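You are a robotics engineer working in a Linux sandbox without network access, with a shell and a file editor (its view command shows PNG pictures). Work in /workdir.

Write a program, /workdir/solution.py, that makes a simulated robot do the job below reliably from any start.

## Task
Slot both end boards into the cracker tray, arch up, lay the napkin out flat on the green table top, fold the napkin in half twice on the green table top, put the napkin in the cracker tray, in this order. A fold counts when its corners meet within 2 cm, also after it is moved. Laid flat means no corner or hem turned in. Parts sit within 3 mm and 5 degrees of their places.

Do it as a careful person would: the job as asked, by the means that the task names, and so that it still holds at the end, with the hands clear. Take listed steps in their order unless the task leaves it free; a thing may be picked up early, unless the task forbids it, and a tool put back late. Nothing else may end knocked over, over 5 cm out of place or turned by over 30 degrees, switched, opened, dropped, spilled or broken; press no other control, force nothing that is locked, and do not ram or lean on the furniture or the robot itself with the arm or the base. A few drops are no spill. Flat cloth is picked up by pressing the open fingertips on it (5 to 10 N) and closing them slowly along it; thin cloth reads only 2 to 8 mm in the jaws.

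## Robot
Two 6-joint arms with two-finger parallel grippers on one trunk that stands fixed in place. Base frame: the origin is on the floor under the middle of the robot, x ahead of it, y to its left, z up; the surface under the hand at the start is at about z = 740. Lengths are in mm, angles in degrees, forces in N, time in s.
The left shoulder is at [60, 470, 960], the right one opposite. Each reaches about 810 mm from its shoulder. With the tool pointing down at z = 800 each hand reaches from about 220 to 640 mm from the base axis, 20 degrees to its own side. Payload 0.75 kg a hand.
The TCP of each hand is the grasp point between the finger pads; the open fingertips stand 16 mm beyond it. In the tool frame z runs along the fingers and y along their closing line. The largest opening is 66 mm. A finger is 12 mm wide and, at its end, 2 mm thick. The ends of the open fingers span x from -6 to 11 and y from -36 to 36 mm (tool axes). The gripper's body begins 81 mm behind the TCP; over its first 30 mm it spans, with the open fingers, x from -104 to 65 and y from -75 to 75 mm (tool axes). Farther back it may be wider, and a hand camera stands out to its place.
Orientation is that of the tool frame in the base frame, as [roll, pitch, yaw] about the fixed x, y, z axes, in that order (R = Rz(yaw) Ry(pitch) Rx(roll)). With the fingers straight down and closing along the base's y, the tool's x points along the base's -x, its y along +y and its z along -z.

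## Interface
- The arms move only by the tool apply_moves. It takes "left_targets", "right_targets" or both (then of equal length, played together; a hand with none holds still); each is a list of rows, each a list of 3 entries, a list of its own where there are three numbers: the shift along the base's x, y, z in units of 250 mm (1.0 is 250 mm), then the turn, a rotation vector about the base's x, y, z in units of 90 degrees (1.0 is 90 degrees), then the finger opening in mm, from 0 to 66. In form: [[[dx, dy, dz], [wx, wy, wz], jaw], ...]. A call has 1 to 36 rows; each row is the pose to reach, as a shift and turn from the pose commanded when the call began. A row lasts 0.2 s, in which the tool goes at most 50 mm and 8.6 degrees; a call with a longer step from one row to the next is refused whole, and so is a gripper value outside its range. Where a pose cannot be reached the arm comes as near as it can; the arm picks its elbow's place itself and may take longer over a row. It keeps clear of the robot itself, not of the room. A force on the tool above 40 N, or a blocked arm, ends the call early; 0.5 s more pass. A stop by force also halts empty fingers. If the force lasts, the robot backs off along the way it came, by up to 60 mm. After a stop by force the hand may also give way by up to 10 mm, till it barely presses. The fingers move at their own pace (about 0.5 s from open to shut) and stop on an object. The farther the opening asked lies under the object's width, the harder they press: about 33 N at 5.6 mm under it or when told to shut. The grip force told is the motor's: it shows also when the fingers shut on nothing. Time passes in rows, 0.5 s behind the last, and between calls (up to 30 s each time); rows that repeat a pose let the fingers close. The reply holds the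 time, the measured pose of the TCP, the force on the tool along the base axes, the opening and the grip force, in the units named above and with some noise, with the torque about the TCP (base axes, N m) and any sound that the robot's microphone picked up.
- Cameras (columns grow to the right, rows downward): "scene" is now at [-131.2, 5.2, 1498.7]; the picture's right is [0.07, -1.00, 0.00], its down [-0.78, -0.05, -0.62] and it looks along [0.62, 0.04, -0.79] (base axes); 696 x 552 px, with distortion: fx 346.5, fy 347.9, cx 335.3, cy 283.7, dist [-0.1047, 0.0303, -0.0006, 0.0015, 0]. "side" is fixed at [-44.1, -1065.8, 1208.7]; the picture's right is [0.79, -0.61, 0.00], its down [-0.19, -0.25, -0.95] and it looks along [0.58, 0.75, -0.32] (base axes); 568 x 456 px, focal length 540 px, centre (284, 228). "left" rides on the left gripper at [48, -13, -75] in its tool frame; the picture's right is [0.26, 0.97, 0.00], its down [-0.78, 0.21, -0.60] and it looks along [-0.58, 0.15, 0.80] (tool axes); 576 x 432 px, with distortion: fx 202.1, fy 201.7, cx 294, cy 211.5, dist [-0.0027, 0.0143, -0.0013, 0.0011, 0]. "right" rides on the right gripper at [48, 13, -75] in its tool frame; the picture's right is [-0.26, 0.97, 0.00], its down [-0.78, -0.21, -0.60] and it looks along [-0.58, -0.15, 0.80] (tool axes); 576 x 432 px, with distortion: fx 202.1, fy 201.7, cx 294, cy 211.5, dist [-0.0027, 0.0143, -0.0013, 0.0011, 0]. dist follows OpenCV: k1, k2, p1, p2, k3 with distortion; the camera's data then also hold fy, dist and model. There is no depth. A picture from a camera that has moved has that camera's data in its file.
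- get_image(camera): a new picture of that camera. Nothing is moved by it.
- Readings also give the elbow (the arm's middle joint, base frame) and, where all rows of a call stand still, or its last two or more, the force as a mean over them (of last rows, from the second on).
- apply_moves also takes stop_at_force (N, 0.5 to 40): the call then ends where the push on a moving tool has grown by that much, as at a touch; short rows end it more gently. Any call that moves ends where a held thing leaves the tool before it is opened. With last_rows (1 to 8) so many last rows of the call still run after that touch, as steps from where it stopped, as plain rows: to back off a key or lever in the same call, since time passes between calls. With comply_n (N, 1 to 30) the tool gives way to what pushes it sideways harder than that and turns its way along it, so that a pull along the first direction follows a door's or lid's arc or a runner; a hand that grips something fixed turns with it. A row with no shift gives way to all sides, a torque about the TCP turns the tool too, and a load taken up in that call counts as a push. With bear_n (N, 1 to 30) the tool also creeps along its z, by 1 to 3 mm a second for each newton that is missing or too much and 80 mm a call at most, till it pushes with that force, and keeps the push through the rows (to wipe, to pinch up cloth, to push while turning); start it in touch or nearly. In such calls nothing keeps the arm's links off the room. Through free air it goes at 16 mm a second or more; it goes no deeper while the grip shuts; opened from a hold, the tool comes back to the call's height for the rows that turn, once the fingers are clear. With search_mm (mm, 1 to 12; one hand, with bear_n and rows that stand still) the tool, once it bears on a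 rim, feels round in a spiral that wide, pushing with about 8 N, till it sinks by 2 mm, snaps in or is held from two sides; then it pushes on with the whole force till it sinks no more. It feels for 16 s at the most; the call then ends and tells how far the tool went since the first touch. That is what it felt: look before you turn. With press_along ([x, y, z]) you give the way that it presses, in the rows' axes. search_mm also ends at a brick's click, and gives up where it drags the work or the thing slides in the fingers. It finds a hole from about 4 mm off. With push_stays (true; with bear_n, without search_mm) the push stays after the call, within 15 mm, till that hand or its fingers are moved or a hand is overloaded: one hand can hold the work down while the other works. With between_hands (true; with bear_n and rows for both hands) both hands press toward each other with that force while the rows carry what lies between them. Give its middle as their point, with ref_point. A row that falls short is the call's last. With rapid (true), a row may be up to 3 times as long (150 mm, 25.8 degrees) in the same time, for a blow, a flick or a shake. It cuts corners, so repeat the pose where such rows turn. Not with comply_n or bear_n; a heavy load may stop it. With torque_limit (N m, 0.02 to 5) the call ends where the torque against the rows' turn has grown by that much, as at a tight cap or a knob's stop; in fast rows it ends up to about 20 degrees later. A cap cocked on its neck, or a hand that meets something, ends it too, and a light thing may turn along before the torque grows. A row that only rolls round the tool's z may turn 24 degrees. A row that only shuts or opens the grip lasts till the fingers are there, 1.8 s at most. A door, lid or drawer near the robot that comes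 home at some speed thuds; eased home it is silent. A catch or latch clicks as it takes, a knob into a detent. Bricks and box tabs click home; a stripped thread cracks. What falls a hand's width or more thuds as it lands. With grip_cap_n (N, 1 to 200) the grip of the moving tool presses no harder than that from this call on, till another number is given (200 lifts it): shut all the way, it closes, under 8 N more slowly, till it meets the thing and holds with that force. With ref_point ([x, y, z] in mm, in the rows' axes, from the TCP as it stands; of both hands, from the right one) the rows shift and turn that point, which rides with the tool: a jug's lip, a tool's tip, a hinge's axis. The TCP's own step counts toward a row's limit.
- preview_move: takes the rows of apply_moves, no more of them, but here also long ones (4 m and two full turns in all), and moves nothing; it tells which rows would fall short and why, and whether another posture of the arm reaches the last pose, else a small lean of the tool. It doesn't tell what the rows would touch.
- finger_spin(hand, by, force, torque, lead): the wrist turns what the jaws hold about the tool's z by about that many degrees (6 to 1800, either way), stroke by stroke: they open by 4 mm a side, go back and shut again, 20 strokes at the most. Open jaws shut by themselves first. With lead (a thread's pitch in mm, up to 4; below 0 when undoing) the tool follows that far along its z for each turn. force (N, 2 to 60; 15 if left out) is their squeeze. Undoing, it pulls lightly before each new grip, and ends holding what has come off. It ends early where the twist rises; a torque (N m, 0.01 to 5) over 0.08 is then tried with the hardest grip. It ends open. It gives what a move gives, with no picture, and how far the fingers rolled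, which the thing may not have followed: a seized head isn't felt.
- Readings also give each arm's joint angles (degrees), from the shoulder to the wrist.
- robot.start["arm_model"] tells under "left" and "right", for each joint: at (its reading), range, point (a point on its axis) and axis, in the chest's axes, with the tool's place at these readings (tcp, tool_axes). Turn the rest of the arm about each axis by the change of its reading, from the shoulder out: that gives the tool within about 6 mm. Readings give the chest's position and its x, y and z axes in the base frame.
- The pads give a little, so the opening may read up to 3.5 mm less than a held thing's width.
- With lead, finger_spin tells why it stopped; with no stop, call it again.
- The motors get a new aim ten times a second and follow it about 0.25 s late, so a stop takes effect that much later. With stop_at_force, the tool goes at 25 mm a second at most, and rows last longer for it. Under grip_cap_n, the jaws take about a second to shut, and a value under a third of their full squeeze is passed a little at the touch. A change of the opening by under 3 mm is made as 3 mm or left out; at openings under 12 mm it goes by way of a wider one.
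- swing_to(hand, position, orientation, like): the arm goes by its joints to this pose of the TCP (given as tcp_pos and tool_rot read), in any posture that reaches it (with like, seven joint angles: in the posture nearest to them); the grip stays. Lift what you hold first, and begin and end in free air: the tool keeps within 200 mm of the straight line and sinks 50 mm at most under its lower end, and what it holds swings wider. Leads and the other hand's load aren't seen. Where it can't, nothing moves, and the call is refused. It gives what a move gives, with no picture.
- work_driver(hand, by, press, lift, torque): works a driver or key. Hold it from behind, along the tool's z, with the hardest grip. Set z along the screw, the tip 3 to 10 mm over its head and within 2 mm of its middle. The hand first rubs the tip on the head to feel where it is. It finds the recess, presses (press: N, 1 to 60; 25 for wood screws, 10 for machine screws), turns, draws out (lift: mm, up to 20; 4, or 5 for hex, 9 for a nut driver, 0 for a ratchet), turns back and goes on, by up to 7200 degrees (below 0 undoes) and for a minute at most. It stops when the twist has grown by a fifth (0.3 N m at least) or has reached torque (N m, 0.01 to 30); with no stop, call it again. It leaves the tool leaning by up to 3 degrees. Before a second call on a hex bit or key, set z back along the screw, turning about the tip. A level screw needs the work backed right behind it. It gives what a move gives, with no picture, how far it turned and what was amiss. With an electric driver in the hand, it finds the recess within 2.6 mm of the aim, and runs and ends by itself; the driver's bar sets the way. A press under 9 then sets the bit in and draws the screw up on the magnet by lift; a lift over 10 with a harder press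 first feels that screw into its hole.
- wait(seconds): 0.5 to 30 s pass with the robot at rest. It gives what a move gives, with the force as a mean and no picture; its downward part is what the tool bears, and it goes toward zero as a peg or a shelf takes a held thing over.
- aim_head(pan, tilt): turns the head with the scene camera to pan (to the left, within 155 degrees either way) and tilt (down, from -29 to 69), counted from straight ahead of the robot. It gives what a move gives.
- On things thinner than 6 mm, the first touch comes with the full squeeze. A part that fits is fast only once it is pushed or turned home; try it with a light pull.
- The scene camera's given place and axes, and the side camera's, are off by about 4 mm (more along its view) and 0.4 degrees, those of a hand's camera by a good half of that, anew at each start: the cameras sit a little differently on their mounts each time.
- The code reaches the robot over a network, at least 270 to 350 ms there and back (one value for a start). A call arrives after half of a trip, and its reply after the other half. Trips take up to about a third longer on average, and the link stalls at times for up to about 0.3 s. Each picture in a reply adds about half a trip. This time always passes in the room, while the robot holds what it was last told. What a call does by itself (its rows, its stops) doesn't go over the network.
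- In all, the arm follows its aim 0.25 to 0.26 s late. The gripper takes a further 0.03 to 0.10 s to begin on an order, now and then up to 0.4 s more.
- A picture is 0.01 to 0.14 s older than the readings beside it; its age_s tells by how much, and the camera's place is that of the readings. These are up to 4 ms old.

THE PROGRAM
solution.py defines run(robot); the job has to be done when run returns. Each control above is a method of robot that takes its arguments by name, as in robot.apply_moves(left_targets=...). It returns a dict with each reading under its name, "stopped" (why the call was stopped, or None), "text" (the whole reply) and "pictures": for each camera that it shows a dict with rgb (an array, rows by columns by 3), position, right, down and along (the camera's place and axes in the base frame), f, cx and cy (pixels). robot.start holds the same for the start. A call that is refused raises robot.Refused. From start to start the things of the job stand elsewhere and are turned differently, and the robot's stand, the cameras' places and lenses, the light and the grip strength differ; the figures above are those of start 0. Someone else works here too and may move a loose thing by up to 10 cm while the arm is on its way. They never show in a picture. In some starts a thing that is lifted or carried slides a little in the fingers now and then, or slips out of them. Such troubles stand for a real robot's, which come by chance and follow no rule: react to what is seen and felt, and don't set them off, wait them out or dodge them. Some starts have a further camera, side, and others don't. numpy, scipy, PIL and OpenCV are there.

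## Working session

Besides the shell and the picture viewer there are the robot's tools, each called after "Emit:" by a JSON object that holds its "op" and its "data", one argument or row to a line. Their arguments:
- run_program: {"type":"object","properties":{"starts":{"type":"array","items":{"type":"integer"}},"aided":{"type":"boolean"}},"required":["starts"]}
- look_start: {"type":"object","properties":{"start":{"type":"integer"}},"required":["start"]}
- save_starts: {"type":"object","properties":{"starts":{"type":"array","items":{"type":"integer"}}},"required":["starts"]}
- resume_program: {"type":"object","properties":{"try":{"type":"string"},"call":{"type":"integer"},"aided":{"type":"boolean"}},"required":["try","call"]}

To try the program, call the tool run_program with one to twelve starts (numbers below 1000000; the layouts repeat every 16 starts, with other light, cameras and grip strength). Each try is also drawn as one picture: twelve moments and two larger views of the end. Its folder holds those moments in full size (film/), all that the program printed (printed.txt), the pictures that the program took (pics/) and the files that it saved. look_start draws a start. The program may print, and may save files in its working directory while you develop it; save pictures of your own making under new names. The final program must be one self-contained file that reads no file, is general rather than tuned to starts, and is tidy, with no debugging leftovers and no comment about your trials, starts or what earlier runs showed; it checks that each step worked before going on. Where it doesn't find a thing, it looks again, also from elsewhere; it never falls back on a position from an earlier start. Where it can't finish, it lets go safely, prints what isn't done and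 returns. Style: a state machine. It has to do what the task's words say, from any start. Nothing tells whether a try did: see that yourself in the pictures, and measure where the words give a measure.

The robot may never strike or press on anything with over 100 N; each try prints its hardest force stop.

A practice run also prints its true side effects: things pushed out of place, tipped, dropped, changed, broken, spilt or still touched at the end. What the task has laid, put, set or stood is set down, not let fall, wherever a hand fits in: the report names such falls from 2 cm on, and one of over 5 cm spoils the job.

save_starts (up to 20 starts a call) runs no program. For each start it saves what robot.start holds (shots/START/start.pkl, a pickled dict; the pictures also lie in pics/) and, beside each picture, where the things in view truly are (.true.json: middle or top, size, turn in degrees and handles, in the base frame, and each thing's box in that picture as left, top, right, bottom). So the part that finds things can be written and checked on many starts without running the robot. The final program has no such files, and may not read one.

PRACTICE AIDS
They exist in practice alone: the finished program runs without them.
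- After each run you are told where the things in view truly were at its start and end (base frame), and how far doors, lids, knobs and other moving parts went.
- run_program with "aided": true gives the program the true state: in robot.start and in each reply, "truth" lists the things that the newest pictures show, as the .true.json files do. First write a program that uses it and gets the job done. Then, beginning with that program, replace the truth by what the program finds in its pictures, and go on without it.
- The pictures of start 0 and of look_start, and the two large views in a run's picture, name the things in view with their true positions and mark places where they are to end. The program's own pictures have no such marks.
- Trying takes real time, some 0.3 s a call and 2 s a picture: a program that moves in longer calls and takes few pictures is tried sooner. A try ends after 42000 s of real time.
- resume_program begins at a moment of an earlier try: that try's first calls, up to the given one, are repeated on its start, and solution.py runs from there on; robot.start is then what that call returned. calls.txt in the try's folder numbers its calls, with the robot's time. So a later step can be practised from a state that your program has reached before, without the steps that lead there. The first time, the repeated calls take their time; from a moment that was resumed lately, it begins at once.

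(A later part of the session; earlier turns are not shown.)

```bash
cd /workdir; cat src/e_reach.py src/g_cloth.py
```

```text
# ---------------------------------------------------------------- the table at one look, and where the hands can go

PLATFORM_X, PLATFORM_TOP, NEAREST_TOUCH, LOW_THINGS = 176.0, 828.0, 230.0, 68.0
DOWN = [0.0, 0.0, -1.0]
PINCH_GAP, STROKE_GAP = 46.0, 12.0


def tip_pose(point, yaw, lean=0.0, toward=None):
    """Like tool_pose, for the point between the fingertips."""
    return tool_pose(point, yaw, lean, toward) @ pose([-PAD_X, 0, -TIP])


def touch_pose(point, yaw, lean, toward, gap):
    """Like tool_pose, for the lowest part of the fingertips."""
    rotation = tool_pose((0, 0, 0), yaw, lean, toward)[:3, :3]
    ends = box([-1.0, 9.4], [-gap / 2, gap / 2], [TIP]) @ rotation.T
    return pose(point - ends[ends[:, 2] < ends[:, 2].min() + 0.3].mean(axis=0), rotation)


def tip_of(T):
    return apply(T, [PAD_X, 0, TIP])


def hand_points(gap):
    """Points on the outside of the hand behind the fingertips, in the tool's axes."""
    half, carriers = gap / 2, min(gap / 2 + 56, 75)
    return np.vstack([box([-8, 16], [-half - 11, half + 11], [-5]), box([-17, 23], [-half - 24, half + 24], [-30]),
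                      box([-25, 31], [-carriers, 0, carriers], [-48]), box([70], [-25, 0, 25], [-72, -110]),
                      box([-35, 15, 62], [-76, -38, 0, 38, 76], [-78, -110]),
                      box([-106, -70], [-35, 0, 35], [-92, -130, -170, -215])])


def depth_in(mask):
    """For each cell, how many cells it lies inside the mask; below 0 outside."""
    return ndimage.distance_transform_edt(mask) - ndimage.distance_transform_edt(~mask)


def cloth_mask(shot, chart, z, allowed):
    """The chart's cells that the gingham covers: its yellow checks and what is not green round them."""
    pixels = chart.pixels(shot, z)
    red, yellow, light = (shot.sample(image, pixels) for image in (shot.red, shot.yellow, shot.light))
    other = (red > 0.095) & (red < 0.42) & (light * np.exp(red) > 0.8) & shot.clear(pixels) & allowed
    checks = other & (yellow > 0.3)
    pale = other & (red < 0.24) & (light > 0.7)
    near = 18 / chart.cell
    other = grown(grown(other, 2), -2)
    parts = patches(grown(checks & grown(pale, near), 1.9 * near) & grown(other, -2))
    if not parts:
        return None
    core = max(parts, key=lambda part: np.sum(part & checks))
    if np.sum(core & checks) * chart.cell ** 2 < 250:
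        return None
    return ndimage.binary_fill_holes(grown(core, 3) & other)


class Table:
    """The table top in a picture of the scene camera: the napkin, the free space and the height of all else."""

    def __init__(self, shot, tray):
        self.chart = chart = Chart((60, 960), (-760, 760), 2.0)
        green, top = table_region(shot, chart)
        pixels = chart.pixels(shot, TABLE_Z)
        light, self.yellow = shot.sample(shot.light, pixels), shot.sample(shot.yellow, pixels)
        self.red = shot.sample(shot.rgb[..., 0], pixels) / shot.table_rgb[0]
        lit = (green & (light > 0.8)).sum(axis=1)
        self.near = chart.x[np.argmax(lit > 0.45 * np.maximum(green.sum(axis=1), 200)), 0]
        top &= chart.x >= self.near
        rim = apply(tray, box([-127, 127], [-130, 130], [0, 45]))
        beside = ~chart.polygon(np.vstack([rim, shot.on_level(shot.pixels(rim))]))
        self.cloth = cloth_mask(shot, chart, TABLE_Z + 1, grown(top, 12) & beside)
        free = green | ~shot.clear(pixels) | (False if self.cloth is None else grown(self.cloth, 4))
        free = grown(grown(free, 4), -4) & beside & top
        front = (chart.x < self.near + 8) & (chart.y < chart.y[top].max() - 10)
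        self.berth = chart.cell * depth_in(free | front & beside)
        depth = chart.cell * ndimage.distance_transform_edt(~(free | front))
        paper = grown(grown(~free & (self.yellow < -0.09) & (light > 0.85), -3), 24)
        height = np.where(paper | ~top, np.minimum(3.3 * depth, 280), np.minimum(8 * depth, LOW_THINGS))
        height[~beside] = LOW_THINGS
        height[chart.polygon(apply(tray, box([-112, 112], [-107, 107], [0])))] = TRAY_FLOOR
        height[chart.x < PLATFORM_X] = PLATFORM_TOP - TABLE_Z
        self.height = TABLE_Z + ndimage.maximum_filter(height, 7)

    def at(self, image, points):
        cells = np.clip(self.chart.cells(points).round().astype(int), 0, np.array(image.shape) - 1)
        return image[cells[..., 0], cells[..., 1]]

    def admits(self, T, gap):
        """Whether a hand at this pose keeps clear of the table and of what stands on it."""
        points = apply(T, hand_points(gap))
        return np.all(points[:, 2] > self.at(self.height, points) + 4)

    def crowding(self, points, margin, front):
        """By how many mm each set of points comes too near to other things, and reaches over this front line."""
        return (np.maximum(margin - self.at(self.berth, points).min(axis=-1), 0),
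                np.maximum(front - points[..., 0].min(axis=-1), 0))

    def bears(self, arm, T, gap):
        """The arm's slack for setting the fingertips down in this pose; below 0 if it cannot."""
        if tip_of(T)[0] < max(NEAREST_TOUCH, self.near + 4):
            return -1.0
        slack = min(arm.slack(T), arm.slack(shifted(T, UP * 45))) - 3
        return slack if slack < 0 or self.admits(T, gap) else -1.0

    def stances(self, arm, point, along, slide=(0.0, 0.0, 0.0)):
        """(cost, pose) for both open fingertips on the table about a point, closing along a bearing."""
        found = []
        for yaw, lean in itertools.product((along + 90, along - 90), range(-40, 41, 5)):
            T = touch_pose(np.array([point[0], point[1], TABLE_Z]), yaw, lean, yaw, PINCH_GAP)
            slack = self.bears(arm, T, PINCH_GAP)
            if slack > 0 and arm.slack(shifted(T, slide)) > 3:
                roll = max(abs(arm.joints(T)[5]) - 100, 0) / 50
                found.append(((lean / 25) ** 2 + max(11 - slack, 0) / 6 + roll ** 2, T))
        return found

    def holds(self, arm, point, yaw, last, twist):
        """(cost, pose) for the shut fingertips at a point in the air, coming from the last pose."""
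        found, outward = [], bearing(np.asarray(point) - SHOULDER[arm.name])
        roll, low = arm.joints(last)[5], point[2] < TABLE_Z + 25
        leans = [(0, 0, 0)] + [(0, lean, outward + side) for lean in range(8, 81, 8)
                               for side in (0, -35, 35, -70, 70, -120, 120, 180) if abs(side) < 60 or lean < 40]
        leans += [(off, lean, yaw + off + side) for lean in range(6, 49, 6) for side in (0, 180)
                  for off in ({0, -twist, twist, -twist / 2, twist / 2} if low else (0,))]
        for off, lean, toward in leans:
            T = tip_pose(point, yaw + off, lean, toward)
            slack = arm.slack(T)
            if slack > 4 and abs(arm.joints(T)[5] - roll) < 120 and self.admits(T, PINCH_GAP if low else 12):
                found.append((lean / 30 + abs(off) / 40 + apart(T, last)[1] / 60 + max(14 - slack, 0) / 4
                              + 2 * (low and askew(T)), T))
        return found

    def carry(self, start, stations, twist=0.0):
        """Paths of poses from the start poses through stations (per arm: fingertip point and yaw), or None."""
        paths, last = {arm: [] for arm in start}, start
        for station in stations:
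            found = best_together({arm: self.holds(arm, *station[arm], last[arm], twist) for arm in start}, 12)
            if found is None or any(arm.slack(blend(last[arm], T, part)) < 1
                                    for arm, T in found[1].items() for part in (0.25, 0.5, 0.75)):
                return None
            last = found[1]
            for arm, T in last.items():
                paths[arm].append(T)
        return paths

    def strokes(self, arm, start, end):
        """(cost, first pose) for fingertips that slide over the table from one point to another."""
        found = []
        outward = bearing(max(start - SHOULDER[arm.name], end - SHOULDER[arm.name], key=np.linalg.norm))
        for off, lean, side in itertools.product((0, -40, 40, -80, 80), range(0, 55, 9), (0, -45, 45, 180)):
            first = touch_pose(start, outward + 180 + off, lean, outward + side, STROKE_GAP)
            slack = self.bears(arm, shifted(first, end - start), STROKE_GAP) if lean or not side else -1.0
            for part in (0, 0.5):
                slack = slack if slack < 0 else min(slack, self.bears(arm, shifted(first, part * (end - start)), STROKE_GAP))
            if slack > 0:
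                found.append(((lean / 25) ** 2 + (off / 90) ** 2 + max(11 - slack, 0) / 6, first))
        return found


def askew(T, limit=0.01):
    """Whether one fingertip is higher than the other."""
    return abs(T[2, 1]) > limit


def hands_apart(poses, gap):
    if len(poses) < 2:
        return True
    return spatial.distance.cdist(*(apply(T, hand_points(gap)) for T in poses)).min() > 36


def best_together(options, gap):
    """The cheapest (cost, pose per arm) of each arm's options with which the hands keep apart, or None."""
    lists = [sorted(found, key=lambda option: option[0])[:24] for found in options.values()]
    for choice in sorted(itertools.product(*lists), key=lambda choice: sum(option[0] for option in choice)):
        if hands_apart([option[1] for option in choice], gap):
            return sum(option[0] for option in choice), {arm: option[1] for arm, option in zip(options, choice)}
    return None


# ---------------------------------------------------------------- the napkin as the scene camera shows it

SIDE, CHECK_PERIOD = 330.0, 29.3


class Cloth:
    """The napkin's outline on the table, the four straight sides that fit it best, and the run of its checks."""

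    def __init__(self, table):
        self.chart = table.chart
        self.outline = self.find_outline(table)
        mask = np.zeros(table.cloth.shape, np.uint8)
        mask = cv2.fillPoly(mask, [np.round(self.chart.cells(self.outline)[:, ::-1] * 16).astype(np.int32)], 1, shift=4) > 0
        self.points = self.chart.place(np.argwhere(mask))
        self.share = cv2.contourArea(self.outline[:, :2].astype(np.float32)) / SIDE ** 2
        self.middle = self.points.mean(axis=0)
        self.depth = self.chart.cell * (depth_in(mask) - np.where(mask, 1, 0))
        self.hull = np.sort(spatial.ConvexHull(self.outline[:, :2]).vertices)
        self.grain = self.find_grain(table.yellow, mask)
        self.corners, self.ragged = self.fit_sides()
        self.lengths = np.linalg.norm(np.roll(self.corners, -1, axis=0) - self.corners, axis=1)
        self.blunt = spatial.distance.cdist(self.corners, self.outline).min(axis=1)
        self.peaks = self.outline[(self.outline @ (self.corners - np.roll(self.corners, 2, axis=0)).T).argmax(axis=0)]
        self.skew = np.linalg.norm(self.corners[0] - self.corners[2]) - np.linalg.norm(self.corners[1] - self.corners[3])

    def find_outline(self, table):
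        """Points round the cloth, counter-clockwise, where the picture's red falls off most steeply."""
        contour = max(cv2.findContours(table.cloth.astype(np.uint8), cv2.RETR_LIST, cv2.CHAIN_APPROX_NONE)[0], key=len)
        contour = contour[:, 0, ::-1].copy()
        rough = self.chart.place(contour if cv2.contourArea(contour, oriented=True) > 0 else contour[::-1])
        rough = ndimage.gaussian_filter1d(rough, 1.0, axis=0, mode="wrap")
        outward = np.cross(ndimage.gaussian_filter1d(rough, 2.0, axis=0, order=1, mode="wrap"), UP)
        outward /= np.linalg.norm(outward, axis=1, keepdims=True) + 1e-9
        steps = np.arange(-8.0, 4.1)
        red = self.chart.value(table.red, (rough[:, None] + steps[:, None] * outward[:, None]).reshape(-1, 3))
        fall = np.maximum(-np.diff(red.reshape(len(rough), -1), axis=1), 0) ** 2 + 1e-5
        fall = ndimage.gaussian_filter1d(fall, 1.0, axis=0, mode="wrap")
        return rough + outward * (fall @ (steps[1:] - 0.5) / fall.sum(axis=1))[:, None]

    def find_grain(self, yellow, mask):
        """Per cell a complex number: its angle is four times the checks' bearing, its size (to 1) how plain they are."""
        window = ndimage.find_objects(mask.astype(np.uint8))[0]
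        inside, x, y = grown(mask, -1)[window], self.chart.x[window], self.chart.y[window]

        def mean(image):
            return cv2.GaussianBlur((image * inside).astype(np.float32), (0, 0), 17 / self.chart.cell)

        weight = mean(1.0) + 1e-3
        signal, grain = yellow[window] - mean(yellow[window]) / weight, np.zeros(mask.shape, complex)
        for angle in range(0, 180, 10):
            phase = 2 * math.pi / CHECK_PERIOD * (x * heading(angle)[0] + y * heading(angle)[1])
            power = mean(signal * np.cos(phase)) ** 2 + mean(signal * np.sin(phase)) ** 2
            grain[window] += power * np.exp(4j * math.radians(angle))
        grain[window] /= weight * mean(signal ** 2) + 1e-6
        return grain

    def fit_sides(self):
        """Corners (counter-clockwise from near right), and how far the outline strays from the side after each."""
        yaw = wrap(cv2.minAreaRect(self.outline[self.hull, :2].astype(np.float32))[2], 90)
        normals = np.array([heading(yaw - 90 + 90 * k) for k in range(4)])
        behind = (self.outline @ normals.T).max(axis=0) - self.outline @ normals.T
        lines, ragged = [], []
        for k, normal in enumerate(normals):
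            along = np.cross(UP, normal)
            points = self.outline[behind.argmin(axis=1) == k]
            if len(points) < 8:
                points = self.outline[np.argsort(behind[:, k])[:8]]
            u, v = points @ along, points @ normal
            slope, level = 0.0, np.percentile(v, 70)
            for scale in (12, 6, 3, 2):
                slope, level = np.polyfit(u, v, 1, w=1 / (1 + ((v - slope * u - level) / scale) ** 2))
            slope = np.clip(slope, -0.6, 0.6)
            lines.append(np.r_[(normal - slope * along)[:2], level])
            ragged.append(np.percentile(np.abs(v - slope * u - level), 97))
        lines = np.array(lines)
        corners = [np.linalg.solve(lines[[k - 1, k], :2], lines[[k - 1, k], 2]) for k in range(4)]
        return np.c_[corners, np.full(4, TABLE_Z)], np.array(ragged)

    @property
    def nearly_open(self):
        return self.share > 0.8 and self.lengths.min() > 260 and self.blunt.max() < 45

    def flaws(self, front):
        """How far the napkin is from lying flat and square behind this front line; under 1 it does."""
        return max((SIDE - self.lengths.min()) / 8, self.blunt.max() / 10, self.ragged.max() / 8, abs(self.skew) / 14,
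                   (1 - self.share) / 0.03, (front + 8 - self.outline[:, 0].min()) / 4)

    def tips(self):
        """Indices of the outline's points at which its convex hull turns."""
        kept = self.hull
        while len(kept) > 3:
            before, here, after = (self.outline[np.roll(kept, step)] for step in (1, 0, -1))
            areas = np.cross(here - before, after - here)[:, 2]
            if np.min(areas / np.linalg.norm(after - before, axis=1)) > 6:
                break
            kept = np.delete(kept, np.argmin(areas / np.linalg.norm(after - before, axis=1)))
        return kept

    def edges(self, leading):
        """(cost, start, end) of stretches of the outline, counter-clockwise; the more like a whole hem, the cheaper."""
        found = []
        for i, j in itertools.permutations(self.tips(), 2):
            a, b = self.outline[i], self.outline[j]
            length, along = np.linalg.norm(b - a), unit(b - a)
            outward = np.cross(along, UP)
            off = (np.roll(self.outline, -i, axis=0)[:(j - i) % len(self.outline) + 1] - a) @ outward
            if not 140 < length < 420 or off.max() > 50:
                continue
            strip = a + np.linspace(0.1, 0.9, 12)[:, None] * (b - a) - 16 * outward
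            turned = (self.grain * np.exp(-4j * math.radians(bearing(along)))).real
            beyond = np.mean(np.abs((self.points[::7] - (a + b) / 2) @ along) > length / 2 + 10)
            found.append((abs(length - SIDE) / 45 + np.mean(np.maximum(off, -0.6 * off)) / 5 + 6 * beyond
                          + 2.5 * (1 - min(self.chart.value(turned, strip).mean(), 1)) + 2 * max(outward @ leading, 0), a, b))
        return sorted(found, key=lambda edge: edge[0])

    def spot(self, target, along, gap, margin):
        """The point nearest the target at which both open fingertips stand this far inside the outline."""
        steps = np.arange(-90, 91, 2.0)
        points = (target + np.stack(np.meshgrid(steps, steps, [0.0]), axis=-1)).reshape(-1, 3)
        depth = [self.chart.value(self.depth, points + part * gap / 2 * heading(along)) for part in (-1, 0, 1)]
        points = points[np.min(depth, axis=0) >= margin]
        return points[np.linalg.norm(points - target, axis=1).argmin()] if len(points) else None
```

```bash
cd /workdir; cat src/h_plans.py src/i_hands.py
```

```text
# ---------------------------------------------------------------- plans for the napkin

HEM_INSET, CORNER_INSET = 10.0, 15.0
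WHOLE_HANG, HALF_HANG, STACK_HANG = SIDE - 27, SIDE / 2 - 20, 165.0
USUAL_SPAN, WIDEST_SPAN = 210.0, 260.0


class Lay:
    """A way to lay down cloth that hangs from the hands: they come down while they draw it along the table."""

    def __init__(self, end, line, way, run):
        self.end, self.line, self.way, self.run = np.array([end[0], end[1], TABLE_Z]), line, way, run
        self.across, self.travel = heading(line), heading(line + 90 * way)

    def rectangle(self, width, length):
        """Points round the patch of table that reaches back from the hands' last place."""
        u, v = np.meshgrid(np.linspace(-length, 0, 13), np.linspace(-width / 2, width / 2, 13))
        rim = (np.abs(v) == width / 2) | (u == 0) | (u == -length)
        return self.end + u[rim, None] * self.travel + v[rim, None] * self.across

    def course(self, length, last):
        """Places of the point between the hands, from hanging free to this height over the table."""
        first, low = np.array([self.run, length + 18]), np.array([max(self.run - 1.3 * length - 20, 10), last + 7])
        marks = [first + part * (low - first) for part in (0, 0.3, 0.65, 1)] + [(0, last)]
        return [self.end - back * self.travel + UP * height for back, height in marks]


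class Pair:
    """Two hands that hold cloth between them, and how each is turned to the line from right to left."""

    def __init__(self, poses):
        self.poses = poses
        left, right = (tip_of(T) for _, T in sorted(poses.items(), key=lambda item: item[0].name))
        self.middle, self.line, self.span = (left + right) / 2, bearing(left - right), np.linalg.norm((left - right)[:2])

    def station(self, middle, line=None):
        swing = 0.0 if line is None else wrap(line - self.line)
        half = heading(self.line + swing) * self.span / 2
        return {arm: (middle + (half if arm.name == "left" else -half) + UP * arm.floor, tool_yaw(T) + swing)
                for arm, T in self.poses.items()}

    def outward(self, arm):
        return heading(self.line) * (1 if arm.name == "left" else -1)


def strain(lay, span, height):
    """A cost that grows as the hands get toward the end of their reach in a lay."""
    cost = 0.0
    for middle, easy in ((lay.end, 640), (lay.end - lay.run * lay.travel, 770 - 0.15 * height)):
        for name, sign in (("left", 0.5), ("right", -0.5)):
            cost += (max(math.dist((middle + sign * span * lay.across)[:2], SHOULDER[name][:2]) - easy, 0) / 35) ** 2
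    return cost


def pinch_strain(name, point, ridge):
    """A rough cost of an arm's reach for a pinch whose ridge runs in this direction."""
    x, y = (point - SHOULDER[name])[:2]
    along, across = abs(x * ridge[0] + y * ridge[1]), x * ridge[1] - y * ridge[0]
    return (max(math.hypot(max(along - 110, 0), across) - 550, 0) / 12) ** 2


def lays(table, width, length, lines, ways, runs, overhang):
    """(cost, lay) of the lays that leave cloth of this size on the free table; overhang is the mm that cost 1."""
    ends = np.stack(np.meshgrid(np.arange(230, 700, 10.0), np.arange(-130, 300, 12.0), [0.0]), axis=-1).reshape(-1, 1, 3)
    front = max(table.near, NEAREST_TOUCH - 12)
    for line, way in itertools.product(lines, ways):
        shape = Lay((0, 0), line, way, 0)
        near, over = table.crowding(ends + shape.rectangle(width, length), 12, front + 8)
        costs = near / 6 + over / overhang + table.crowding(ends + shape.rectangle(width, 1), 0, front + 20)[1]
        swept = [table.crowding(ends + shape.rectangle(width, run), 4, PLATFORM_X + 22) for run in runs]
        swept = np.array([(near + over) / 10 + (max(runs) - run) / 35 for (near, over), run in zip(swept, runs)])
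        costs = costs + swept.min(axis=0)
        for k in np.flatnonzero(costs < costs.min() + 6):
            yield costs[k], Lay(ends[k, 0], line, way, runs[swept[:, k].argmin()])


def best_lay(table, pair, ranked, length, last, outlook=lambda lay: 0.0, lift=True, twist=0.0):
    """The best (cost, lay, paths) of the first few (cost, lay) that are unlike each other; outlook adds a cost."""
    plans, tried = [], []
    for cost, lay in sorted(ranked, key=lambda item: item[0]):
        if len(tried) >= 30 or plans and (len(tried) >= 8 or min(plan[0] for plan in plans) < cost + 0.6):
            break
        if any(np.linalg.norm(lay.end - other.end) + 100 * np.linalg.norm(lay.travel - other.travel) < 22 for other in tried):
            continue
        tried.append(lay)
        ahead, course = outlook(lay), lay.course(length, last)
        top = np.array([pair.middle[0], pair.middle[1], course[0][2]])
        stations = [pair.station(pair.middle + UP * 30), pair.station(top)] if lift else []
        stations.append(pair.station((top + course[0]) / 2 + UP * 15, pair.line + wrap(lay.line - pair.line) / 2))
        stations += [pair.station(place, lay.line) for place in course]
        paths = ahead < np.inf and table.carry(pair.poses, stations, twist)
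        if paths:
            plans.append((cost + ahead + 0.7 * sum(askew(path[-1]) for path in paths.values()), lay, paths))
    return min(plans, key=lambda plan: plan[0], default=None)


def free_middle(table):
    """The middle of the place where the napkin has most room to lie open within both arms' reach."""
    def cost(item):
        return item[0] + (np.linalg.norm(item[1].end - [400 + SIDE / 2, 50, TABLE_Z]) / 50) ** 2

    lay = min(lays(table, SIDE + 20, SIDE, [90], [-1], [SIDE], 6), key=cost)[1]
    return lay.end - SIDE / 2 * lay.travel


def openings(table, home, way, span):
    """(cost, lay) of the lays that spread the whole napkin, toward the robot (way 1) or away from it."""
    return [(cost + (np.linalg.norm(lay.end - (SIDE / 2 - 14) * lay.travel - home) / 45) ** 2
             + ((lay.line - 90) / 25) ** 2 + strain(lay, span, WHOLE_HANG), lay)
            for cost, lay in lays(table, SIDE + 10, SIDE - 14, (70, 80, 90, 100, 110), [way], (350, 370, 395), 15)]


def plan_opening(table, pair, home, way):
    """(lay, paths) that lay hanging cloth out open, in this way if it can be."""
    for way in (way, -way):
        plan = best_lay(table, pair, openings(table, home, way, pair.span), WHOLE_HANG, 3, lift=False, twist=36)
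        if plan:
            return plan[1:]
    raise Setback("there is no room to lay the napkin out")


def plan_lift(table, pair, home, height):
    """Paths that lift held cloth off the table, with the hands side by side over its free middle; or None."""
    top = np.array([min(home[0], 420), min(home[1], 90), TABLE_Z + height])
    swing = wrap(90 - pair.line)
    return table.carry(pair.poses, [pair.station(pair.middle + UP * 30)] + [
        pair.station(pair.middle + (top - pair.middle) * [part ** 2, part ** 2, part], pair.line + swing * part ** 2)
        for part in (0.45, 0.75, 1.0)])


def edge_grasps(table, cloth, arms, a, b, margin):
    """(cost, poses) to pinch the cloth at both ends of a stretch of its outline, for either order of the hands."""
    ends, found = [], []
    for tip, along in ((a, unit(b - a)), (b, unit(a - b))):
        spots = [(cloth.spot(tip, bearing(along) + skew, PINCH_GAP, margin), skew) for skew in (0, -22, 22, -45, 45, 90)]
        ends.append((tip, along, [(spot, skew) for spot, skew in spots if spot is not None]))
    for order in (ends, ends[::-1]):
        if order[0][1][1] < 0.3:
            found.append(best_together({arm: [
                (0.5 * cost + (abs(skew) / 35) ** 1.5 + max(np.linalg.norm(spot - tip) - 44, 0) / 15, T) for spot, skew in spots
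                for cost, T in table.stances(arm, spot, bearing(along) + skew, along * PINCH_GAP / 2)]
                for arm, (tip, along, spots) in zip(arms, order)}, PINCH_GAP))
    return [grasp for grasp in found if grasp and Pair(grasp[1]).span > 110]


def plan_hang(table, cloth, arms, home, leading, margin):
    """(poses, way to lay, whether it looks like a whole hem) for the best edge to lift the napkin by; or None."""
    lay_cost = {way: min(cost for cost, _ in openings(table, home, way, USUAL_SPAN)) for way in (1, -1)}
    plans = []
    for cost, a, b in cloth.edges(leading)[:8]:
        if plans and cost > min(plan[0] for plan in plans) - 0.3:
            break
        for effort, poses in edge_grasps(table, cloth, arms, a, b, margin):
            pair = Pair(poses)
            way = 1 if np.cross(b - a, UP) @ heading(pair.line + 90) > 0 else -1
            if plan_lift(table, pair, home, SIDE + 40):
                plans.append((cost + 0.4 * effort + 0.15 * (lay_cost[way] - min(lay_cost.values())), poses, way, cost < 2))
    return min(plans, key=lambda plan: plan[0])[1:] if plans else None


def plan_drag(table, cloth, arms, goal):
    """{arm: (first pose, shift)} for a stroke that slides the napkin toward a goal by its foremost part; or None."""
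    shift, options = goal - cloth.middle, []
    inner = cloth.points[table.chart.value(cloth.depth, cloth.points) > 16]
    for arm, ahead in itertools.product(arms, (200, 50, 0) if len(inner) else ()):
        start = inner[np.linalg.norm(inner - cloth.middle - ahead * unit(shift), axis=1).argmin()]
        for part in (1.0, 0.8, 0.6):
            found = table.strokes(arm, start, start + part * shift)
            options += [(cost + 10 * (1 - part) + (200 - ahead) / 150, {arm: (T, part * shift)}) for cost, T in found]
            if found:
                break
    return min(options, key=lambda option: option[0])[1] if options else None


def hem_pull(table, cloth, arms, hem):
    """(cost, strokes) that pull a hem straight and out to where it belongs, or None."""
    a, b, c, d = np.roll(cloth.corners, -hem, axis=0)
    peaks, along = np.roll(cloth.peaks, -hem, axis=0)[:2], unit(b - a + c - d)
    outward = np.cross(along, UP)
    starts = [cloth.spot(peak, 0, 0, 13) for peak in peaks]
    goals = (c + d) / 2 + SIDE * outward + np.outer([-1, 1], along) * (SIDE / 2 + 3)
    least = np.max((peaks - goals) @ outward)
    for extra in (28, 18, 8, -4, -20, -40):
        ends = goals + outward * max(extra, least)
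        shifts, found = ends - peaks, []
        if table.at(table.berth, ends).min() < 4 or ends[:, 0].min() < table.near + 4:
            continue
        for order in ([0, 1], [1, 0]):
            if unit(starts[order[0]] - starts[order[1]])[1] > -0.3:
                choice = best_together({arm: table.strokes(arm, starts[k], starts[k] + shifts[k])
                                        for arm, k in zip(arms, order)}, STROKE_GAP)
                if choice:
                    found.append((choice[0] + (28 - extra) / 10, {arm: (choice[1][arm], shifts[k]) for arm, k in zip(arms, order)}))
        if found:
            return min(found, key=lambda option: option[0])
    return None


def plan_smoothing(table, cloth, arms, pulled):
    """(strokes, outward direction) for the hem that most needs pulling, given the directions pulled so far; or None."""
    plans = []
    for hem in range(4):
        a, b, c, d = np.roll(cloth.peaks, -hem, axis=0)
        outward = unit(a + b - c - d)
        pull = hem_pull(table, cloth, arms, hem)
        if pull and max(np.linalg.norm(shift) for _, shift in pull[1].values()) > 10:
            drawn = sum(shift @ outward for _, shift in pull[1].values())
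            gain = (1.5 * max(SIDE - math.dist(a, b), 0) + cloth.ragged[hem] + 0.4 * abs(cloth.skew)
                    + 0.5 * min(max(2 * SIDE - math.dist(a, d) - math.dist(b, c), 0), 0.6 * drawn))
            plans.append((pull[0] - gain * 0.35 ** sum(outward @ old > 0.7 for old in pulled), pull[1], outward))
    return min(plans, key=lambda plan: plan[0])[1:] if plans else None


def fold_grasp(table, arms, ends, skews=(0, -12, 12, -24, 24)):
    """The best (cost, poses) to pinch a fold line at the two hems where it ends, or None."""
    found = []
    for order in (ends, ends[::-1]):
        inward = unit(order[1] - order[0])
        if inward[1] < 0.3:
            found.append(best_together({arm: [(cost + (skew / 15) ** 2, T) for skew in skews for cost, T in table.stances(
                arm, end + sign * inward * (HEM_INSET + PINCH_GAP / 2 * math.sin(math.radians(abs(skew)))),
                bearing(inward) + 90 + skew)] for arm, end, sign in zip(arms, order, (1, -1))}, PINCH_GAP))
    return min((f for f in found if f), key=lambda f: f[0], default=None)


def stack_grasps(table, arm, corner, inward):
    """(cost, pose) to pinch the folded napkin at the corner where its four corners lie."""
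    found = []
    for skew in (0, -22, 22, -45, 45, 90):
        depth = math.sqrt(2) * (CORNER_INSET + PINCH_GAP / 2 * math.cos(math.radians(45 - abs(skew))))
        point = corner + inward * depth - heading(bearing(inward) + 90) * (0 if skew in (0, 90) else -np.sign(skew) * 12)
        found += [(cost + abs(skew) / 25, T) for cost, T in table.stances(arm, point, bearing(inward) + skew)]
    return sorted(found, key=lambda option: option[0])


def next_fold(table, arms, lay, roughly):
    """The cost of pinching the napkin for its second fold after this lay."""
    ends = np.array([lay.end + 8 * lay.travel, lay.end - HALF_HANG * lay.travel])
    if roughly:
        return min(pinch_strain("left", left, lay.travel) + pinch_strain("right", right, lay.travel)
                   for left, right in (ends, ends[::-1]) if left[1] > right[1] - 45)
    grasp = fold_grasp(table, arms, ends, (0,))
    return 0.4 * grasp[0] if grasp else np.inf


def next_carry(table, arm, lay, side, roughly):
    """The cost of pinching the napkin's four corners after this lay, with the first fold's hems to this side."""
    corner, inward = lay.end - HALF_HANG * lay.travel + side * lay.across * SIDE / 4, unit(lay.travel - side * lay.across)
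    if roughly:
        return pinch_strain(arm.name, corner + 50 * inward, np.cross(inward, UP)) / 4
    grasps = stack_grasps(table, arm, corner, inward)
    return 0.4 * grasps[0][0] if grasps else np.inf


def plan_fold(table, arms, corners, open_side):
    """(grasp poses, lay, paths) that halve the napkin; open_side is where the hems of a first fold lie, or None."""
    middles, second = (corners + np.roll(corners, -1, axis=0)) / 2, open_side is not None
    choices = sorted((middles[[0, 2]], middles[[1, 3]]), key=lambda ends: np.linalg.norm(ends[0] - ends[1]))
    grasps = [grasp for grasp in (fold_grasp(table, arms, ends) for ends in choices[:1 if second else 2]) if grasp]
    for _, poses in sorted(grasps, key=lambda grasp: grasp[0]):
        pair = Pair(poses)

        def outlook(lay, roughly=False):
            if second:
                return next_carry(table, arms[1], lay, np.sign(open_side @ heading(pair.line)), roughly)
            return next_fold(table, arms, lay, roughly)

        lines = [line for line in pair.line + np.arange(-90, 91, 15) if -10 < wrap(line - 90) + 90 < 190]
        goal = np.array([400, 20, TABLE_Z] if second else [430, 75, TABLE_Z])
        ranked = [(cost + (np.linalg.norm(lay.end - 70 * lay.travel - goal) / 70) ** 2 + strain(lay, pair.span, HALF_HANG)
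                   + (wrap(lay.line - pair.line) / 50) ** 2 + outlook(lay, True), lay)
                  for cost, lay in lays(table, pair.span + 20, HALF_HANG + 8, lines, (1, -1), (200, 225, 250), 1)]
        plan = best_lay(table, pair, ranked, HALF_HANG, 6, outlook)
        if plan:
            return poses, plan[1], plan[2]
    raise Setback("there is no way to fold the napkin where it lies")


def plan_stowing(table, arm, corner, inward, tray):
    """(grasp pose, paths) that carry the folded napkin by a corner and lay it along a diagonal of the tray."""
    plans, high = [], TABLE_Z + LOW_THINGS + STACK_HANG + 50
    for cost, T in stack_grasps(table, arm, corner, inward)[:12:3]:
        start = tip_of(T)
        for diagonal in yaw_of(tray) + np.array([45, 135, 225, 315]):
            end = tray[:3, 3] + heading(diagonal) * (SIDE / 2 / math.sqrt(2) - math.dist(corner, start) - PINCH_GAP / 2 + 8)
            course = [place + UP * (TRAY_FLOOR + arm.floor)
                      for place in Lay(end, diagonal - 90, 1, STACK_HANG + 20).course(STACK_HANG, 6)]
            over = np.array([course[0][0], course[0][1], high])
            top = np.array([start[0], start[1], high]) + inward * 60
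            swing = wrap(diagonal + 180 - bearing(inward))
            for swing in (swing, swing - 360 * np.sign(swing))[:1 + (abs(swing) > 120)]:
                marks = [(start + UP * 30, 0), (top, 0)] + [(top + part * (over - top), part) for part in (0.33, 0.67, 1)]
                paths = table.carry({arm: T}, [{arm: (place, tool_yaw(T) + part * swing)}
                                               for place, part in marks + [(place, 1) for place in course]], 20)
                if paths:
                    last = paths[arm][-1]
                    plans.append((cost + abs(swing) / 120 + 8 * (1 + last[2, 2]) + 2 * askew(last), T, paths))
    if not plans:
        raise Setback("there is no way to take the napkin to the tray")
    return min(plans, key=lambda plan: plan[0])[1:]


# ---------------------------------------------------------------- handling cloth

PINCH_FORCE, THINNEST_CLOTH, THICKEST_CLOTH = 12.0, 1.0, 16.0


def holds_cloth(arm):
    return arm.jaw == 0 and THINNEST_CLOTH < arm.gap <= THICKEST_CLOTH


class Hands:
    """What the fingers do with cloth."""

    def __init__(self, rig):
        self.rig = rig

    def approach(self, poses, jaw):
        self.rig.travel({arm: shifted(T, UP * 45) for arm, T in poses.items()}, jaw=jaw, height=860)
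        self.rig.move({arm: shifted(T, UP * (arm.floor + 12)) for arm, T in poses.items()}, speed=120)
        self.rig.move({arm: shifted(T, UP * (arm.floor + 3)) for arm, T in poses.items()}, speed=50)

    def feel_floor(self, arms):
        """Notes the height at which the fingertips read when they bear on the table."""
        for arm in arms:
            edge = apply(arm.pose, box([-1.0, 9.4], [0.0], [TIP]))[:, 2].min() - TABLE_Z - 0.5
            arm.floor = float(np.clip(edge, -7.0, arm.floor + 4.0))

    def bear(self, steps, force):
        """Bears on the table through rows of (shift from where it stands, opening) for each arm."""
        return self.rig.play({arm: [(arm.joints(shifted(arm.pose, shift)), jaw) for shift, jaw in rows]
                              for arm, rows in steps.items()}, bear_n=force, press_along=DOWN)

    @staticmethod
    def draws_in(arms, gap):
        """For two hands, the shift of each toward the other that makes up for the cloth its inner finger draws in."""
        if len(arms) < 2:
            return dict.fromkeys(arms, 0 * UP)
        pair = Pair({arm: arm.pose for arm in arms})
        return {arm: -pair.outward(arm) * gap / 2 * abs(arm.pose[:3, 1] @ pair.outward(arm)) for arm in arms}

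    def pinch(self, shifts, gap):
        """Bears on the cloth with the open fingertips and shuts them; returns the arms that hold nothing."""
        slide = [0.33, 0.67, 1.0, 1.0] if max(map(np.linalg.norm, shifts.values())) > 6 else []
        parts = [0.0] * 3 + slide
        self.bear({arm: [(part * shift, gap) for part in parts] + [(parts[-1] * shift, 0.0)] for arm, shift in shifts.items()},
                  PINCH_FORCE)
        if any(arm.gap > THICKEST_CLOTH for arm in shifts):
            self.bear({arm: [(0 * UP, 0.0)] for arm in shifts}, PINCH_FORCE)
        self.feel_floor(shifts)
        return [arm for arm in shifts if not holds_cloth(arm)]

    def take(self, poses):
        """Pinches the cloth up with these poses; a hand that misses tries once more."""
        self.approach(poses, PINCH_GAP)
        empty = self.pinch(self.draws_in(poses, PINCH_GAP), PINCH_GAP)
        if empty:
            self.bear({arm: [(0 * UP, PINCH_GAP + 8)] for arm in empty}, 6)
            empty = self.pinch(dict.fromkeys(empty, 0 * UP), PINCH_GAP + 8)
        if empty:
            self.unpinch(poses)
            raise Setback("the fingers did not get hold of the napkin")

    def follow(self, paths, first=0, last=None, **options):
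        """Moves along a stretch of planned paths with the cloth in the fingers."""
        reply = self.rig.move({arm: path[first:last] for arm, path in paths.items()}, **options)
        if not all(map(holds_cloth, paths)):
            raise Setback("the napkin slipped from the fingers")
        if reply["stopped"] or any(apart(arm.pose, path[first:last][-1])[0] > 40 for arm, path in paths.items()):
            raise Setback("the hands fell short with the napkin")

    def lift(self, paths, last=None):
        self.follow(paths, 0, 1, speed=80)
        self.follow(paths, 1, last, speed=130, hold=2)

    def lay(self, paths, lift=True):
        """Takes cloth to the start of its lay, lets it come to rest and lays it down."""
        if lift:
            self.lift(paths, -4)
        else:
            self.follow(paths, 0, -4, speed=130, hold=2)
        self.follow(paths, -4, None, speed=110)

    def stretch(self, moving, holding):
        """Draws one hand away from the other until the cloth between them is taut."""
        pair = Pair({arm: arm.pose for arm in (moving, holding)})
        outward = pair.outward(moving)
        if pair.span < WIDEST_SPAN - 15:
            self.rig.move({moving: [shifted(moving.pose, outward * step) for step in (-8, 3)]}, speed=50, hold=1)
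            self.rig.move({moving: shifted(moving.pose, outward * (WIDEST_SPAN - pair.span))}, speed=25, stop_at_force=5)
        if not (holds_cloth(moving) and holds_cloth(holding)):
            raise Setback("the napkin slipped from the fingers")

    def rise(self, arms, sweep=(0.0, 0.0, 0.0)):
        self.rig.move({arm: [arm.nearest(shifted(arm.pose, np.add(sweep, UP * height))) for height in (6, 70)]
                       for arm in arms}, speed=110)

    def release(self, arms, sweep=(0.0, 0.0, 0.0)):
        """Opens the fingers a little and draws them off the cloth."""
        self.rig.grip(arms, 16.0)
        self.rise(arms, sweep)

    def unpinch(self, arms):
        """Opens the fingers on the table, so that they smooth out what they had drawn up, and draws them apart."""
        shifts = self.draws_in(arms, PINCH_GAP + 6)
        self.bear({arm: [(0 * UP, 0.0)] * 2 + [(0 * UP, PINCH_GAP)] + [(-part * shift, PINCH_GAP) for part in (0.3, 0.6, 1, 1)]
                   for arm, shift in shifts.items()}, 5)
        self.rise(arms)

    def draw(self, strokes):
        """Sets the fingertips on the cloth and slides it along the table: for each arm a first pose and a shift."""
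        self.approach({arm: first for arm, (first, _) in strokes.items()}, STROKE_GAP)
        self.bear({arm: [(0 * UP, STROKE_GAP)] * 2 for arm in strokes}, 4)
        self.rig.move({arm: shifted(arm.pose, shift) for arm, (_, shift) in strokes.items()},
                      speed=100, hold=1, bear_n=4, press_along=DOWN)
        self.rise(strokes)
```

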